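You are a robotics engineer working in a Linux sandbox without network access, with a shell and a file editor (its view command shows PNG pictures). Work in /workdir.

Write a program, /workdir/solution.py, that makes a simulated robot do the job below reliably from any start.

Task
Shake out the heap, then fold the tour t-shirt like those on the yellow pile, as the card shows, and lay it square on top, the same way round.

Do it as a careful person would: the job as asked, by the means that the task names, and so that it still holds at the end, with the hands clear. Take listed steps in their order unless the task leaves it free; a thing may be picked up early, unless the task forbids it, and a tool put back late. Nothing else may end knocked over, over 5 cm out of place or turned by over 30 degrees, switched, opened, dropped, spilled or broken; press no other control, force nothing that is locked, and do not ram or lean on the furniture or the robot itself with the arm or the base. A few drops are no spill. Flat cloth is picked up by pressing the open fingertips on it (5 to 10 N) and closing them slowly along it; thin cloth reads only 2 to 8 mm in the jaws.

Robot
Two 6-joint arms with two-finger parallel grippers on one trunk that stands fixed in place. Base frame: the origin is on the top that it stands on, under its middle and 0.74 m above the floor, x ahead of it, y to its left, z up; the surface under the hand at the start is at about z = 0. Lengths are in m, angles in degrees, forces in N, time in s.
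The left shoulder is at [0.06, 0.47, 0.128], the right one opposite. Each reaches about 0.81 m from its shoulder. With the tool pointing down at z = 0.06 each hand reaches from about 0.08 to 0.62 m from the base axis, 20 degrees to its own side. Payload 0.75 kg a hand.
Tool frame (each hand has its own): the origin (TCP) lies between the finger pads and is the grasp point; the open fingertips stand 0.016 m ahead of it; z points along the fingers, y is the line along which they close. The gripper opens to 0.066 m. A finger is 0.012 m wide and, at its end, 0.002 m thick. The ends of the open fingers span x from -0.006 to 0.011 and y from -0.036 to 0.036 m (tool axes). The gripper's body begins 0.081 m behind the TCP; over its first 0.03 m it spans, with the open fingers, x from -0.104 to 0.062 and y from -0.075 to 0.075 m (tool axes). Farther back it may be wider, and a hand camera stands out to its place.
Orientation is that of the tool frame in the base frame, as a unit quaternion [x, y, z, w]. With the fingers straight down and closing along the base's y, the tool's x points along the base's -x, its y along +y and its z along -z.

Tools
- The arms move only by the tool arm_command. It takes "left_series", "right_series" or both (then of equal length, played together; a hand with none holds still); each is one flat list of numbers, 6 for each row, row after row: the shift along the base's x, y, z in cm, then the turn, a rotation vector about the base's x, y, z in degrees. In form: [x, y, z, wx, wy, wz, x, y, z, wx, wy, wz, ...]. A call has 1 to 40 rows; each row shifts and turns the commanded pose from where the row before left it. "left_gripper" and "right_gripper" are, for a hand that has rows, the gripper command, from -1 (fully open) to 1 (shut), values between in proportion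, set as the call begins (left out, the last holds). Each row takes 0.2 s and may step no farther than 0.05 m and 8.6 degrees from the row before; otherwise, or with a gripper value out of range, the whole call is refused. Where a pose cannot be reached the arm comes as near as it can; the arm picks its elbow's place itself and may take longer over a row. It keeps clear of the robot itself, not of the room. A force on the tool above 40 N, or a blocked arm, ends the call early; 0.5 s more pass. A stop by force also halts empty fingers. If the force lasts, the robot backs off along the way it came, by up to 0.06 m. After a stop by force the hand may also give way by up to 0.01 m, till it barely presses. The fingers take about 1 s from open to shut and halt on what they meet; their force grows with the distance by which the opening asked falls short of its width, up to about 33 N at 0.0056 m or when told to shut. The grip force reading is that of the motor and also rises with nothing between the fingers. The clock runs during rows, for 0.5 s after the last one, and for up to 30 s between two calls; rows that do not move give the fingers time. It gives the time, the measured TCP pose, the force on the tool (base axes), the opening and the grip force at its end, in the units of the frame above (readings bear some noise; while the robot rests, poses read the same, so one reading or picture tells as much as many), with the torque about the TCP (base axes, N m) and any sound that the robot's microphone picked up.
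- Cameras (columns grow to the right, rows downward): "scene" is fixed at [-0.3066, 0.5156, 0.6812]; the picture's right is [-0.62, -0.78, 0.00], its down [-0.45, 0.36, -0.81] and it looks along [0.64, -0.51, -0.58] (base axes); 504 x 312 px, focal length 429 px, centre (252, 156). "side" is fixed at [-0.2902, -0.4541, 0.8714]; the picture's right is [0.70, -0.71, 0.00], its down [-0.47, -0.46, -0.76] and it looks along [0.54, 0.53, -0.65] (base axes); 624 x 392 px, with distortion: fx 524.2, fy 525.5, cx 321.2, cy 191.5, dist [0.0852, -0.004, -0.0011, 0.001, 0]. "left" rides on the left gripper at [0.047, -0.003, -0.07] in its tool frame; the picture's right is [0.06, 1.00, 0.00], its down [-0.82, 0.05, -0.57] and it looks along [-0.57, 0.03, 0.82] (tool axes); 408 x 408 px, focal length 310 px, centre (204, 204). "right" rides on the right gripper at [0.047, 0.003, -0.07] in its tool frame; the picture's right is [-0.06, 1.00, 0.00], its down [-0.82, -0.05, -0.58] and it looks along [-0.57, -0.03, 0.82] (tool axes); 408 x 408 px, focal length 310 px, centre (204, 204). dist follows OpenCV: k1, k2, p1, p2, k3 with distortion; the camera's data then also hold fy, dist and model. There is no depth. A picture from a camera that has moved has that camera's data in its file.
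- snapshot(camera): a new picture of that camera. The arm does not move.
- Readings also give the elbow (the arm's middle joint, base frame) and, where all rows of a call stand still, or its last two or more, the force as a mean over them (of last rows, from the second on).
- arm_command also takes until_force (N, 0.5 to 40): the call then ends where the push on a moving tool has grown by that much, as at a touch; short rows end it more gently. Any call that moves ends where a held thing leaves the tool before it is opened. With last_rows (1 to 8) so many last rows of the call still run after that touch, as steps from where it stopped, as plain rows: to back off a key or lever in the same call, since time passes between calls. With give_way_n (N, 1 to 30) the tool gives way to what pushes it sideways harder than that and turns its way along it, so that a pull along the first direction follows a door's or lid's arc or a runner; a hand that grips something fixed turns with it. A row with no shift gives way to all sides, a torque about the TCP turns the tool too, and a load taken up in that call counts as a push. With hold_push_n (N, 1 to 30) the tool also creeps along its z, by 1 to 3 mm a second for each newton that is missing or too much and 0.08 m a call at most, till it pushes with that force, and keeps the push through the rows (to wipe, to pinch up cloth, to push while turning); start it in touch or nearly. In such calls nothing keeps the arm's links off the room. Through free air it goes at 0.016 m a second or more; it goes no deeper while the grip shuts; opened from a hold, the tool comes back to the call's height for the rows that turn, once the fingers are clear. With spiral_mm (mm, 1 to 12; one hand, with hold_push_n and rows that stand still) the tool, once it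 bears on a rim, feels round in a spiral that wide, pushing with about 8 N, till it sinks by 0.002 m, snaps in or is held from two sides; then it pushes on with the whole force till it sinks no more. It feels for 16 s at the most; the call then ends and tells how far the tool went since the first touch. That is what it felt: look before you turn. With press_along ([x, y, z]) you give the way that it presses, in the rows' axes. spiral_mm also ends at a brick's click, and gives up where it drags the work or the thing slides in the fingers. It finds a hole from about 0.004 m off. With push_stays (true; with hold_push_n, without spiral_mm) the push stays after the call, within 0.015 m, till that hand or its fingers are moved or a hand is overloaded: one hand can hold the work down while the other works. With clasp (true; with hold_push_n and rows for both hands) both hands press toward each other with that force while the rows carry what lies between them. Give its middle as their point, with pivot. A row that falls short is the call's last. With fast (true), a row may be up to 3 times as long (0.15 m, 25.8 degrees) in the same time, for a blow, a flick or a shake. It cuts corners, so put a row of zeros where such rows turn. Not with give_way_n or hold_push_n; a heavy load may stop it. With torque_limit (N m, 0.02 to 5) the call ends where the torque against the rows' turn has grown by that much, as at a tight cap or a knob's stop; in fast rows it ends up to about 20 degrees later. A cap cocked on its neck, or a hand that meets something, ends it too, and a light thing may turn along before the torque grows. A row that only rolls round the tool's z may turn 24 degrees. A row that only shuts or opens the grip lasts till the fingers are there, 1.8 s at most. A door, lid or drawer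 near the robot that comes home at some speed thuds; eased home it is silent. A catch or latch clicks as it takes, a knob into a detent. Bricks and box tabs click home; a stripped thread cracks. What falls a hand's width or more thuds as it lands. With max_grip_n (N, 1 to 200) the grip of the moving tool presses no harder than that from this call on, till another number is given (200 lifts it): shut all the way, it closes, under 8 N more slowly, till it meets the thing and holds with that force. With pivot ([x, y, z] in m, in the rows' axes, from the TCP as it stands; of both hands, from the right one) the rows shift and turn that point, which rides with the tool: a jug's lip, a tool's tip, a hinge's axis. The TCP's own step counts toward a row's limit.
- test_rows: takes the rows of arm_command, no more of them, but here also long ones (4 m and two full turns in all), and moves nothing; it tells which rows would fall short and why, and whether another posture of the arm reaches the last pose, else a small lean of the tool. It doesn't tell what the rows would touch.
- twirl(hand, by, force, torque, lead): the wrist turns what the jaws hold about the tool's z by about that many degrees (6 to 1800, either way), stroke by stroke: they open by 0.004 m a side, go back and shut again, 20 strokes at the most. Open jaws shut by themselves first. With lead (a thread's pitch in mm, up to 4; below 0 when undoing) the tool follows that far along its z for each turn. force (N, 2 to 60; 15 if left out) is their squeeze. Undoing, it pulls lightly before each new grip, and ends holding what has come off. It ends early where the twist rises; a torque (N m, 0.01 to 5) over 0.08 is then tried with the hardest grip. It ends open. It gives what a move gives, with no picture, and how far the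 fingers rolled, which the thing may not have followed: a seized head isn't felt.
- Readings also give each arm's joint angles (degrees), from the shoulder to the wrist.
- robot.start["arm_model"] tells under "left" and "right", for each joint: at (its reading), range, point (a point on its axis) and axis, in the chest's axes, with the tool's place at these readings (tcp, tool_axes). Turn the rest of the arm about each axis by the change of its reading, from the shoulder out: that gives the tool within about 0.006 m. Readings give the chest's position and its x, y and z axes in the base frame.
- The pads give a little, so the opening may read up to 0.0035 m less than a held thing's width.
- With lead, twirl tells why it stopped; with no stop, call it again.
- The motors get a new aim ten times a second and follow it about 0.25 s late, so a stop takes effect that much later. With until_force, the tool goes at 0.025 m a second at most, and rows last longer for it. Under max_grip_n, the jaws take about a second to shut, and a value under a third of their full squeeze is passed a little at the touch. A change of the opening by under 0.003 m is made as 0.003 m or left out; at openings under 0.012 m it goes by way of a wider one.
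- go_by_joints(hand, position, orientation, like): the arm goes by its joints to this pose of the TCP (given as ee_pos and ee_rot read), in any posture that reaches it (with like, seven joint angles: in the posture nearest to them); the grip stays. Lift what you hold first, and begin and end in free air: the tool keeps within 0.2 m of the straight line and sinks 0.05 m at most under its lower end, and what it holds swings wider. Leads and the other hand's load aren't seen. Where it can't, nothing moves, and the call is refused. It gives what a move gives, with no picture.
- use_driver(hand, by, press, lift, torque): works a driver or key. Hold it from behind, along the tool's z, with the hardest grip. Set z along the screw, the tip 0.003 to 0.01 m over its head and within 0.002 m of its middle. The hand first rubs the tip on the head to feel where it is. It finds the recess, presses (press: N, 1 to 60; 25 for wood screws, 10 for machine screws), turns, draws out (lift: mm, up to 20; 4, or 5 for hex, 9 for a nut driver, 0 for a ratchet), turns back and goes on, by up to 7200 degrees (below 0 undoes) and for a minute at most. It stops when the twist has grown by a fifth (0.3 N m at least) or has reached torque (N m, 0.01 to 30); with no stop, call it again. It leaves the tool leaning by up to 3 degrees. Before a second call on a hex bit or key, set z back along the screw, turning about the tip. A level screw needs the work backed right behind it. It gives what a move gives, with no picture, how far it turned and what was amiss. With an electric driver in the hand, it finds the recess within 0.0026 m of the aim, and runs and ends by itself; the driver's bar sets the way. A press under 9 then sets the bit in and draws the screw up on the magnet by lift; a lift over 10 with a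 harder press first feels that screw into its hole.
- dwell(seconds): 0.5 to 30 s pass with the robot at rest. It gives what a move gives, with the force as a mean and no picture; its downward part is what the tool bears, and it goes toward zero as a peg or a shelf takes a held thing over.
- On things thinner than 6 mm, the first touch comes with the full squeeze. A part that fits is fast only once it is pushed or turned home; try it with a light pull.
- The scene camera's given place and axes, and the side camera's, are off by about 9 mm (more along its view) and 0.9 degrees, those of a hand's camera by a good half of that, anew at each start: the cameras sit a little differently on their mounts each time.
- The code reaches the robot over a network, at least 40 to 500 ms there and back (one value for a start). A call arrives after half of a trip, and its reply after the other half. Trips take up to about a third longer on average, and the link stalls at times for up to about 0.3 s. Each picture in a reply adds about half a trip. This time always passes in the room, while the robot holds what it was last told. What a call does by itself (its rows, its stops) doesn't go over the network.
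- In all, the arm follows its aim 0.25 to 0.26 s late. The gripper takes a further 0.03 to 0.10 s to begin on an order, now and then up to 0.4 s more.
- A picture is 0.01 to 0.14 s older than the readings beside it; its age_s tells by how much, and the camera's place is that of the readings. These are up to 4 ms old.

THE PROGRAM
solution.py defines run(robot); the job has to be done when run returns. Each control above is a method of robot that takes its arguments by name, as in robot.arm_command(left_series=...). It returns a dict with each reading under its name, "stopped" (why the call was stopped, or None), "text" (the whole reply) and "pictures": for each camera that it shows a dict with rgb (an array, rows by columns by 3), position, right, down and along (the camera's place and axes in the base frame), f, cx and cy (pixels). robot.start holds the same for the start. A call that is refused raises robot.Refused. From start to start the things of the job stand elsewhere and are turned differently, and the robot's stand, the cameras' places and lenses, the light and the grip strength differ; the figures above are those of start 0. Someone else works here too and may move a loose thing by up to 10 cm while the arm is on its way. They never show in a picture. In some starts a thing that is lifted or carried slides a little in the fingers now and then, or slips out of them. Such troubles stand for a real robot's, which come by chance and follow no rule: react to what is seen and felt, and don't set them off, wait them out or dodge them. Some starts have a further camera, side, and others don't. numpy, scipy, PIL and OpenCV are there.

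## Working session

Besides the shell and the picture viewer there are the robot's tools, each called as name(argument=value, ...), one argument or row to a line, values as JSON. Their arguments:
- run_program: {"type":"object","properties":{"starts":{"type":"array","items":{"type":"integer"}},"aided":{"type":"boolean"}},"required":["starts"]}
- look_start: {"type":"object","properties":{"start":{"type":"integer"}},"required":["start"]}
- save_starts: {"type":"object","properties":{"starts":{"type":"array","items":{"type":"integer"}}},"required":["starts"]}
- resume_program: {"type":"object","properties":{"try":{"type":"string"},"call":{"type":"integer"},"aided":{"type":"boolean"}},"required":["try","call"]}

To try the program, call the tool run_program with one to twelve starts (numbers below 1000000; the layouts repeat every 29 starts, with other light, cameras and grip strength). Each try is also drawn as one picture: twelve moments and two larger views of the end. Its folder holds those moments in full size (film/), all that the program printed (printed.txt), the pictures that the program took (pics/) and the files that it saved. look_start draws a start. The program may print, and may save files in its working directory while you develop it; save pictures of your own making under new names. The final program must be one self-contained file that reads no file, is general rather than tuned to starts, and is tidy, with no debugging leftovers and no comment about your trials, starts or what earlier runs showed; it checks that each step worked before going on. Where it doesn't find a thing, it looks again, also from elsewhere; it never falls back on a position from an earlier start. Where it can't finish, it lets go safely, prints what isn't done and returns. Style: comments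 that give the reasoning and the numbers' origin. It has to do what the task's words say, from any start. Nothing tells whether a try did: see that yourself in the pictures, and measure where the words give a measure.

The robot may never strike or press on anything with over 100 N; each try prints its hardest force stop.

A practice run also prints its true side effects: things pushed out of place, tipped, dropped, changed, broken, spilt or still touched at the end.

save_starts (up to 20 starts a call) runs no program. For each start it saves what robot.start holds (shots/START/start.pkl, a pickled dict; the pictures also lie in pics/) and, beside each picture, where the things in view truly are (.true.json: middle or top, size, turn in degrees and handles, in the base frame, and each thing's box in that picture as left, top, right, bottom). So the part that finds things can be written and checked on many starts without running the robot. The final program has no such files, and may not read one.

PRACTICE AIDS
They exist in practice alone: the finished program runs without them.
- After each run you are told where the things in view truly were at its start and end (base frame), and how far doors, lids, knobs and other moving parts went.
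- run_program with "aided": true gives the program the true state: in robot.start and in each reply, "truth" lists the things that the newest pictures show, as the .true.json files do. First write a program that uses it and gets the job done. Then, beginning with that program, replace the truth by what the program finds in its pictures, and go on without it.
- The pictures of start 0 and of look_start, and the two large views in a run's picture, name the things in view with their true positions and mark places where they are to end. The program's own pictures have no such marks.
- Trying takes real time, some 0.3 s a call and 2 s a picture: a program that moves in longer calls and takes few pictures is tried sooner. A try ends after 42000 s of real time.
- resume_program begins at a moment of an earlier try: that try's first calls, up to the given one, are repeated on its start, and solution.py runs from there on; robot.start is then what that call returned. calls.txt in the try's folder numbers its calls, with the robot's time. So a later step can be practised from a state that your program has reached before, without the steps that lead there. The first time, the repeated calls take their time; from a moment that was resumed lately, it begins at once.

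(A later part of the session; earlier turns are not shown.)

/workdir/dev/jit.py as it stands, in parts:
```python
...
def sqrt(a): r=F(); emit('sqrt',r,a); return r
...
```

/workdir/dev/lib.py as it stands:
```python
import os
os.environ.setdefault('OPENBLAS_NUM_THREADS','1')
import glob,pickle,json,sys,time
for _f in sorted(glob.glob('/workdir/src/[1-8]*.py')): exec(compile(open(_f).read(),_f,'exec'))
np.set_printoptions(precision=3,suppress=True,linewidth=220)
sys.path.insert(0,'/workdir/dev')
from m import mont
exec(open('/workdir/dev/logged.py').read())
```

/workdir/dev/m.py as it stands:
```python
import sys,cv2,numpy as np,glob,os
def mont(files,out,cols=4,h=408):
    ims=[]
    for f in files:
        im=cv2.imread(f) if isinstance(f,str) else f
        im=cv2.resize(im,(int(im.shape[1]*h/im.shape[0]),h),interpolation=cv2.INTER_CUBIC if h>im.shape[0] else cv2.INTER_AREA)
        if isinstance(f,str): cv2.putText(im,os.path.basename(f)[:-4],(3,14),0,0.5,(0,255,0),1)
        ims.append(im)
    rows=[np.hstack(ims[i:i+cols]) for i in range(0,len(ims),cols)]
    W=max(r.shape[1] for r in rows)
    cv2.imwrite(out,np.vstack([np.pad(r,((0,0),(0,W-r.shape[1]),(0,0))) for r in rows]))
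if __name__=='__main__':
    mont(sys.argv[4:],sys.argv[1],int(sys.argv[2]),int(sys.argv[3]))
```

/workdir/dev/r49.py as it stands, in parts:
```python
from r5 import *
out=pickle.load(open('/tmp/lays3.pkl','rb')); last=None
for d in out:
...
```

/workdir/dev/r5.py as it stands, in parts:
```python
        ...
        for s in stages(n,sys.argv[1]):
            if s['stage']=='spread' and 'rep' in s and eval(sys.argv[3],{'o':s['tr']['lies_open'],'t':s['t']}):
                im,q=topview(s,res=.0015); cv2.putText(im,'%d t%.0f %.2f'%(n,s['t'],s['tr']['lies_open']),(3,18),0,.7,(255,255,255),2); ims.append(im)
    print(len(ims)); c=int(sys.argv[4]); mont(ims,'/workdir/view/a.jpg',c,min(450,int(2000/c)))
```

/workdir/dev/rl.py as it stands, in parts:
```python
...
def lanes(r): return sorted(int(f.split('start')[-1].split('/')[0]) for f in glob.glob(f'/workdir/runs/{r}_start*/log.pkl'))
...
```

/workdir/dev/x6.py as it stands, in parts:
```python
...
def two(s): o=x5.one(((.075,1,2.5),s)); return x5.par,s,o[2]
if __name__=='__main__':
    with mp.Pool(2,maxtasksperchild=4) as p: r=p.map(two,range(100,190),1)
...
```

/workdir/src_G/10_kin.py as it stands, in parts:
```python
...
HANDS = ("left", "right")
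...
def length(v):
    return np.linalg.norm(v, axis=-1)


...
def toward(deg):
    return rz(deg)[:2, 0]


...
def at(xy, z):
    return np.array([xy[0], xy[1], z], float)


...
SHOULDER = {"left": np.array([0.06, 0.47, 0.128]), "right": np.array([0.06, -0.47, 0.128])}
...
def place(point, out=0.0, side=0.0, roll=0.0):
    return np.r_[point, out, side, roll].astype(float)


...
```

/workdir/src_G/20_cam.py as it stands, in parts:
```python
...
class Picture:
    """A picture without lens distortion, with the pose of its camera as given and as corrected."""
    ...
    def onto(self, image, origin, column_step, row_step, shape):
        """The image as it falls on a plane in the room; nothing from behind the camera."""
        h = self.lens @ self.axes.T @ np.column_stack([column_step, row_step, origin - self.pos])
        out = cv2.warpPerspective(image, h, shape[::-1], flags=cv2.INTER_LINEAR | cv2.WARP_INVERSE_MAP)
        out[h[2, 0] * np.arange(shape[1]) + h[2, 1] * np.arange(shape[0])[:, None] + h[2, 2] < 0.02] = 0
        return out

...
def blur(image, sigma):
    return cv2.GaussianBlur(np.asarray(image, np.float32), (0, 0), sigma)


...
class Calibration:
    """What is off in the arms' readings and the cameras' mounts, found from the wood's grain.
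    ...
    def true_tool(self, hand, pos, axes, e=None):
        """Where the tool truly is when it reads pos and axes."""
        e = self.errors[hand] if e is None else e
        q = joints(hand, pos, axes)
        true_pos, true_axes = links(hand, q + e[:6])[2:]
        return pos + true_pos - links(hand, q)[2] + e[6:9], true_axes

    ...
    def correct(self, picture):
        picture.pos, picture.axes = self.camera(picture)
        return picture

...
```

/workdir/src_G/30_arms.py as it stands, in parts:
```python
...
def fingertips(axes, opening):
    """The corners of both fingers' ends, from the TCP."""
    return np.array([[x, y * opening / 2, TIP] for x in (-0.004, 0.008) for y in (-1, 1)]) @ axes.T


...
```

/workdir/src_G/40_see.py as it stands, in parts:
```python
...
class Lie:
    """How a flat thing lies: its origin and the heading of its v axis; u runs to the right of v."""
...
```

```bash
cd /workdir/dev; cat > r52.py <<'E'
# film frames that fall in the hanging part of a side lay
from r5 import *
rows=pickle.load(open('/tmp/lays3.pkl','rb')); ims=[]
for d in rows:
    for f in glob.glob('/workdir/runs/%s_start%d/film/*.png'%(d['r'],d['n'])):
        t=float(f.split('_')[-1][:-5])
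        if 6.5<d['t']-t<12.5:
            im=cv2.imread(f); cv2.putText(im,'%d %s -%.0fs %.2f %s'%(d['n'],d['kind'],d['t']-t,d['tr']['lies_open'],'h' if length(d['nh'])>40 else ''),(5,25),0,.8,(255,255,255),2); ims.append((t-d['t'],im))
ims.sort(key=lambda a:a[0]); print(len(ims)); mont([i for _,i in ims][:20],'/workdir/view/a.jpg',4,312)
E
python3 r52.py
```

```text
18
```

View /workdir/view/a.jpg

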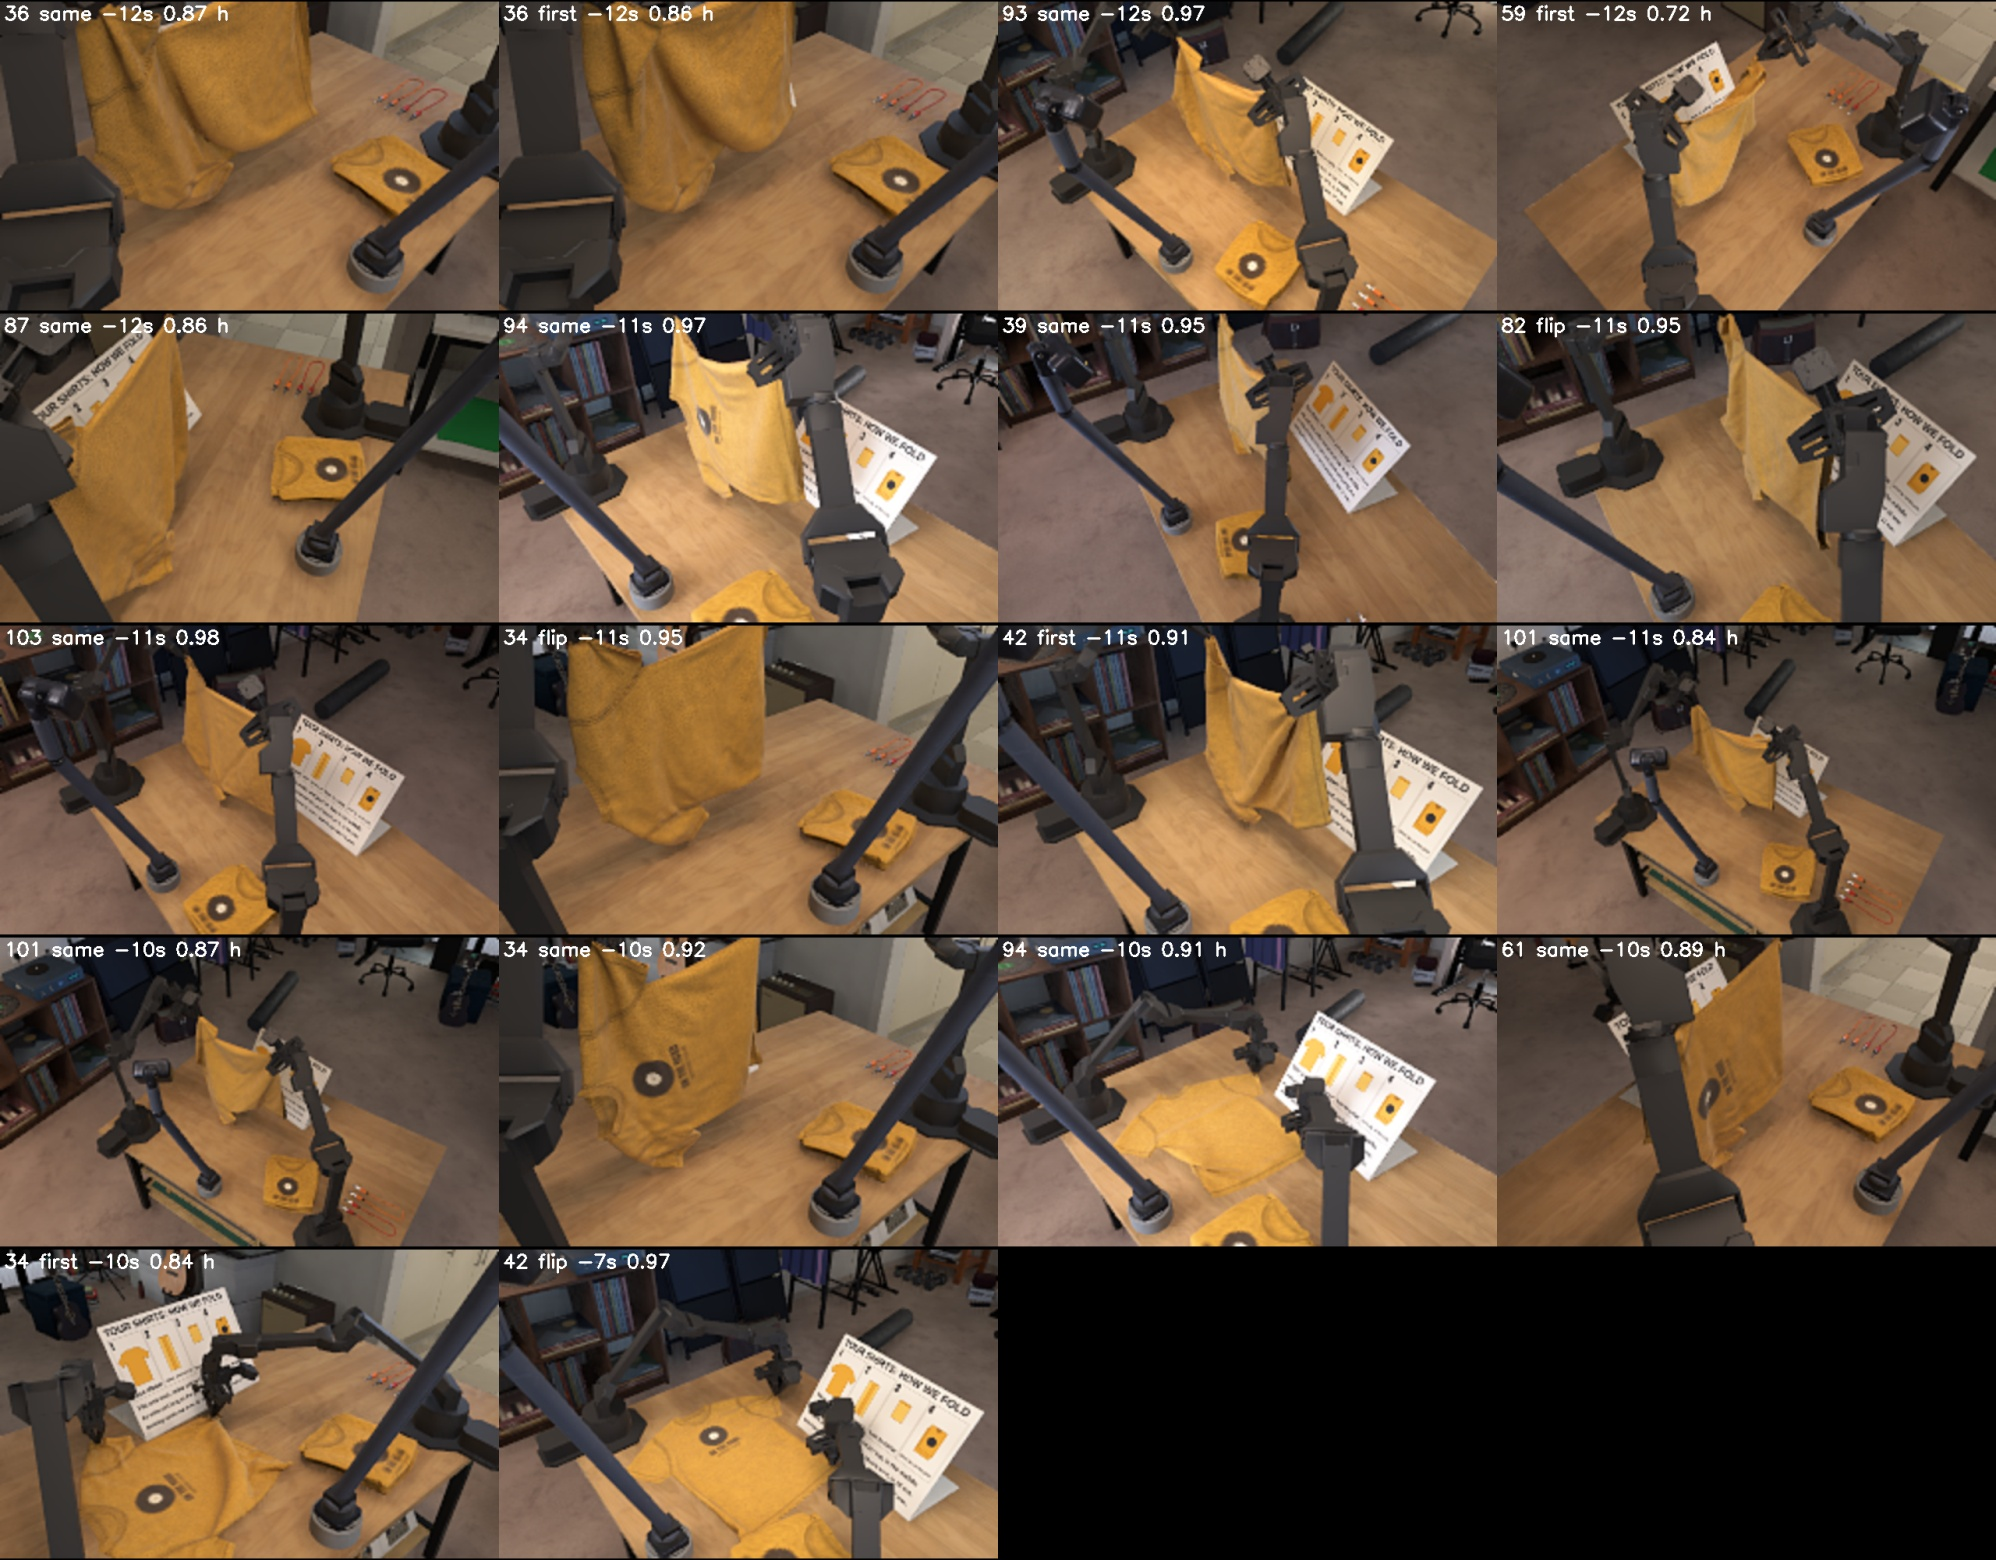

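```bash
cd /workdir/dev; cat > r53.py <<'E'
from rl import *
rows=[]
for r in('022','024'):
  for n in lanes(r):
    f=open(f'/workdir/runs/{r}_start{n}/log.pkl','rb'); cm=[]; C=None
    while True:
        try: k,t,w,a,rep=pickle.load(f)
        except Exception: break
        if k=='arm_command': cm.append(rep)
        if k=='note' and a[0]=='cal': C=Calibration(rep['errors']); C.errors=rep['errors']
        if k=='note' and a[0]=='spots': sp=rep['spots']; cm=[]
        if k=='note' and a[0]=='pinch' and len(cm)==2:
            for h in sp:
                if sp[h]['height'] or sp[h]['thickness']: continue
                R=cm[0]; p,A=C.true_tool(h,np.array(R[h+'_ee_pos']),Rotation.from_quat(R[h+'_ee_rot']).as_matrix()); tips=p+fingertips(A,sp[h]['opening']); mid=tips.mean(0)
                d=(tips[:,:2]-mid[:2])@toward(sp[h]['outward']); inner=tips[d<0,2].min(); outer=tips[d>0,2].min()
                rows.append((r,n,t,h,length(mid[:2]-SHOULDER[h][:2]),inner*1e3,outer*1e3,R[h+'_force'][2],cm[1][h+'_force'][2],rep['w'][h]*1e3,rep['pose'][h][3:],mid[:2]))
for h in HANDS:
    for lo,hi in((0,.2),(.2,.3),(.3,.45),(.45,.55),(.55,1)):
        a=np.array([x[5:10] for x in rows if x[3]==h and lo<x[4]<hi])
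        if len(a): print(h,lo,len(a),'inner outer fz fz2 w',a.mean(0).round(1),a.std(0).round(1),'empty',(a[:,4]<.7).sum())
for x in rows:
    if x[9]<1.4 or (x[1]==103 and x[3]=='left' and x[4]<.25): print(x[0],x[1],'%.0f'%x[2],x[3],np.round(x[4:10],2),x[10].round(),x[11].round(3))
E
python3 r53.py
```

```text
left 0 34 inner outer fz fz2 w [ 3.4  3.4 11.3 16.6  2.4] [1.8 1.8 8.  8.6 1.1] empty 4
left 0.2 48 inner outer fz fz2 w [ 3.6  3.7 10.4 13.7  2.4] [1.6 1.5 7.9 6.8 0.8] empty 3
left 0.3 79 inner outer fz fz2 w [ 3.2  3.3  9.8 11.5  2.8] [1.1 1.2 4.8 3.2 1.1] empty 0
left 0.45 128 inner outer fz fz2 w [ 2.8  2.4  9.8 10.8  2.7] [1.3 1.3 3.7 2.3 0.6] empty 1
left 0.55 61 inner outer fz fz2 w [3.1 2.9 9.5 9.9 2.4] [0.9 0.9 2.7 1.9 0.4] empty 0
right 0.3 42 inner outer fz fz2 w [2.9 3.  8.4 9.3 2.5] [0.8 0.9 4.1 3.1 0.5] empty 0
right 0.45 38 inner outer fz fz2 w [3.2 3.3 8.1 9.  2.4] [1.1 1.1 1.8 1.3 0.7] empty 2
right 0.55 202 inner outer fz fz2 w [3.2 3.2 8.4 9.  2.4] [1.2 1.2 2.7 2.2 0.7] empty 2
022 59 338 right [0.63 5.15 5.11 6.2  8.   0.  ] [30. -3.  6.] [ 0.489 -0.011]
022 60 42 left [ 0.45  4.33  4.55  9.3  11.3   0.  ] [  0.   0. -57.] [0.409 0.183]
024 87 207 right [0.54 5.84 5.77 7.   8.   0.  ] [18. -2.  7.] [ 0.438 -0.081]
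024 87 220 right [0.55 5.75 5.58 8.9  9.5  0.  ] [18. -2.  5.] [ 0.448 -0.085]
024 88 644 right [ 0.6   3.15  3.33 12.7  13.8   0.8 ] [24.  3. -8.] [ 0.482 -0.039]
024 97 109 right [ 0.62  6.22  6.04 10.8   8.1   1.1 ] [18. -0.  1.] [ 0.501 -0.031]
024 100 102 right [0.63 2.67 2.07 3.2  2.6  0.  ] [17. -5. 15.] [0.423 0.04 ]
024 101 676 left [0.2  4.81 5.08 1.8  4.7  0.  ] [  0.   0. -18.] [0.005 0.279]
024 103 229 left [0.22 7.62 7.69 1.5  4.4  1.8 ] [  0.   0. -27.] [0.037 0.25 ]
024 103 278 left [0.21 7.73 7.84 2.4  2.8  0.  ] [ 0.  0. -2.] [0.062 0.255]
024 103 292 left [0.22 6.59 6.76 2.2  1.   0.  ] [ 0.  0. -3.] [0.061 0.253]
024 103 306 left [0.22 6.75 6.81 2.4  2.   0.  ] [ 0.  0. -2.] [0.06  0.254]
024 103 348 left [0.18 6.58 6.59 2.5  1.7  0.  ] [-6. -0. -5.] [0.049 0.289]
024 103 362 left [0.18 7.52 7.49 2.1  2.   0.  ] [-6. -1. -5.] [0.047 0.29 ]
024 103 376 left [0.18 8.39 8.42 1.7  1.7  0.  ] [-6. -1. -5.] [0.046 0.29 ]
024 103 419 left [0.2  7.4  7.45 2.4  2.3  1.3 ] [  0.   0. -10.] [0.033 0.273]
```

```bash
cd /workdir/dev; sed -n '/^class Picture/,/^def /p' ../src/20_cam.py | head -70; grep -n "^def \|^MAP\|^CELL" ../src/20_cam.py ../src/10_kin.py | cut -d: -f3 | tr '\n' ';'; cat > r54.py <<'E'
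from r45 import *
S=[]
for r in('022','024'):
  for n in lanes(r):
    G=L(n,r); P=[]; cur=False
    for k,t,w,a,rep in G:
        if k=='note' and a[0]=='cal': C=Calibration(rep['errors']); C.errors=rep['errors']; wood=rep['wood']
        if k=='note' and a[0]=='pile': pl=rep
        if k=='note' and a[0]=='look' and a[1]=='hang': cur=True
        if k=='note' and a[0]=='release': P=[]
        if k=='snapshot' and a['camera']=='right': P.append(C.correct(Picture('right',rep['pictures']['right'])))
        if k=='note' and a[0]=='label': label=rep['label']
        if k=='note' and a[0]=='look' and a[1]=='laid' and cur:
            S.append(dict(n=n,t=t,P=[p for p in P if p.pos[2]>.25],label=label,tr=rep['truth'],pl={k:v for k,v in pl.items() if k!='space'},wood=wood)); cur=False
pickle.dump([dict(s,P=[vars(p) for p in s['P']]) for s in S],open('/tmp/laid.pkl','wb')); print([(s['n'],len(s['P'])) for s in S])
E
python3 r54.py
```

```text
class Picture:
    """A picture without lens distortion, with the pose of its camera as given and as corrected."""

    def __init__(self, name, data, opening=FULL_OPENING):
        self.name, self.opening = name, opening
        # Pixel centres lie at whole numbers here, so the given centre moves by half a pixel.
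        self.lens = np.array([[data["f"], 0, data["cx"] - 0.5],
                              [0, data.get("fy", data["f"]), data["cy"] - 0.5], [0, 0, 1]])
        self.rgb = np.ascontiguousarray(data["rgb"], dtype=np.uint8)
        if data.get("dist") is not None:
            self.rgb = cv2.undistort(self.rgb, self.lens, np.asarray(data["dist"], float))
        u, _, vt = np.linalg.svd(np.column_stack([data["right"], data["down"], data["along"]]))
        self.given = np.asarray(data["position"], float), u @ vt
        self.pos, self.axes = self.given

    def project(self, points):
        p = (np.asarray(points) - self.pos) @ self.axes @ self.lens.T
        return p[..., :2] / np.maximum(p[..., 2:], 1e-4)

    def rays(self, pixels):
        p = (np.asarray(pixels, float) - self.lens[:2, 2]) / np.diag(self.lens)[:2]
        return p @ self.axes[:, :2].T + self.axes[:, 2]

    def on_plane(self, pixels, point=(0, 0, 0), normal=UP):
        d = self.rays(pixels)
        return self.pos + d * ((point - self.pos) @ normal / (d @ normal))[..., None]

    def onto(self, image, origin, column_step, row_step, shape):
        """The image as it falls on a plane in the room; nothing from behind the camera."""
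        h = self.lens @ self.axes.T @ np.column_stack([column_step, row_step, origin - self.pos])
        out = cv2.warpPerspective(image, h, shape[::-1], flags=cv2.INTER_LINEAR | cv2.WARP_INVERSE_MAP)
        out[h[2, 0] * np.arange(shape[1]) + h[2, 1] * np.arange(shape[0])[:, None] + h[2, 2] < 0.02] = 0
        return out

    def on_map(self, image, z=0.0):
        return self.onto(image, at(MAP_CORNER, z), (0, -CELL, 0), (-CELL, 0, 0), MAP_SHAPE)


def blur(image, sigma):
CELL = 0.002;MAP_CORNER = np.array([0.76, 0.70]);MAP_SHAPE = (440, 640);def map_xy(cells);def map_cell(xy);def blur(image, sigma);def disc(radius);def grow(mask, radius);def shrink(mask, radius);def grain(picture);def grain_matches(first, second, search, most=40, half=24);def table_point_slopes(picture, pixels);def fingertip_pixels(pictures);def retried(step, choices=range(3));def rx(deg);def ry(deg);def rz(deg);def turn(vector);def turn_vector(matrix);def unit(v);def length(v);def heading(v);def toward(deg);def wrap(deg);def at(xy, z);def links(hand, q);def joints(hand, pos, axes);def place(point, out=0.0, side=0.0, roll=0.0);def bearing(hand, point);def axes_of(hand, pose);def pose_of(hand, pos, axes);def beyond(hand, pose, count=6);def cramped(hand, pose);def eased(hand, pose);Traceback (most recent call last):
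  File "/workdir/dev/r54.py", line 11, in <module>
    if k=='snapshot' and a['camera']=='right': P.append(C.correct(Picture('right',rep['pictures']['right'])))
                                                        ^
NameError: name 'C' is not defined
```

```bash
cd /workdir/dev; sed -i "s/if k=='snapshot' and a\['camera'\]=='right':/if k=='snapshot' and cur and a['camera']=='right':/" r54.py; python3 r54.py; cat > r55.py <<'E'
from lib import *
def load():
    S=pickle.load(open('/tmp/laid.pkl','rb'))
    for s in S:
        P=[]
        for v in s['P']: p=Picture.__new__(Picture); vars(p).update(v); P.append(p)
        s['P']=P
    return S
def relief(P,lie,half,zs,cell=.002,win=4):
    shape=(round(2*half[1]/cell),round(2*half[0]/cell)); sc=[]
    G=[]
    for p in P:
        g=np.log(p.rgb[...,:2].mean(axis=2)+5); G.append(blur(g,.7)-blur(g,3))
    for z in zs:
        a,b=[p.onto(g,at(lie.place((-half[0],half[1])),z),at(cell*lie.axes[:,0],0),at(-cell*lie.axes[:,1],0),shape) for p,g in zip(P,G)][:2]
        a,b=[x/np.sqrt(blur(x*x,2)+1e-5) for x in(a,b)]
        sc.append(blur(a*b,win))
    sc=np.array(sc); return zs[sc.argmax(0)],sc.max(0)
if __name__=='__main__':
    ims=[]
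    for s in load():
        l=Lie(s['pl']['origin'],s['pl']['way']); H=s['pl']['size'][2]; z,c=relief(s['P'],l,(.12,.14),H+np.arange(-.01,.09,.002))
        im=cv2.applyColorMap(((z-H+.01)*2550).clip(0,255).astype(np.uint8),cv2.COLORMAP_TURBO); im[c<.25]=0
        rgb=s['P'][0].onto(s['P'][0].rgb,at(l.place((-.12,.14)),H+.035),at(.001*l.axes[:,0],0),at(-.001*l.axes[:,1],0),(280,240))[...,::-1]
        im=np.vstack([rgb,cv2.resize(im,(240,280),interpolation=0)]); cv2.putText(im,'%d top%d lab%d'%(s['n'],(s['tr']['top_z']-H)*1e3,(s['label'][2]-H)*1e3),(3,16),0,.6,(255,255,255),2); ims.append(im)
    mont(ims,'/workdir/view/a.jpg',7,560)
E
python3 r55.py
```

```text
[(58, 2), (73, 2), (82, 2), (84, 2), (93, 2), (94, 2), (97, 2), (97, 2), (99, 2), (100, 2), (103, 2), (110, 2), (112, 2), (115, 2)]
```

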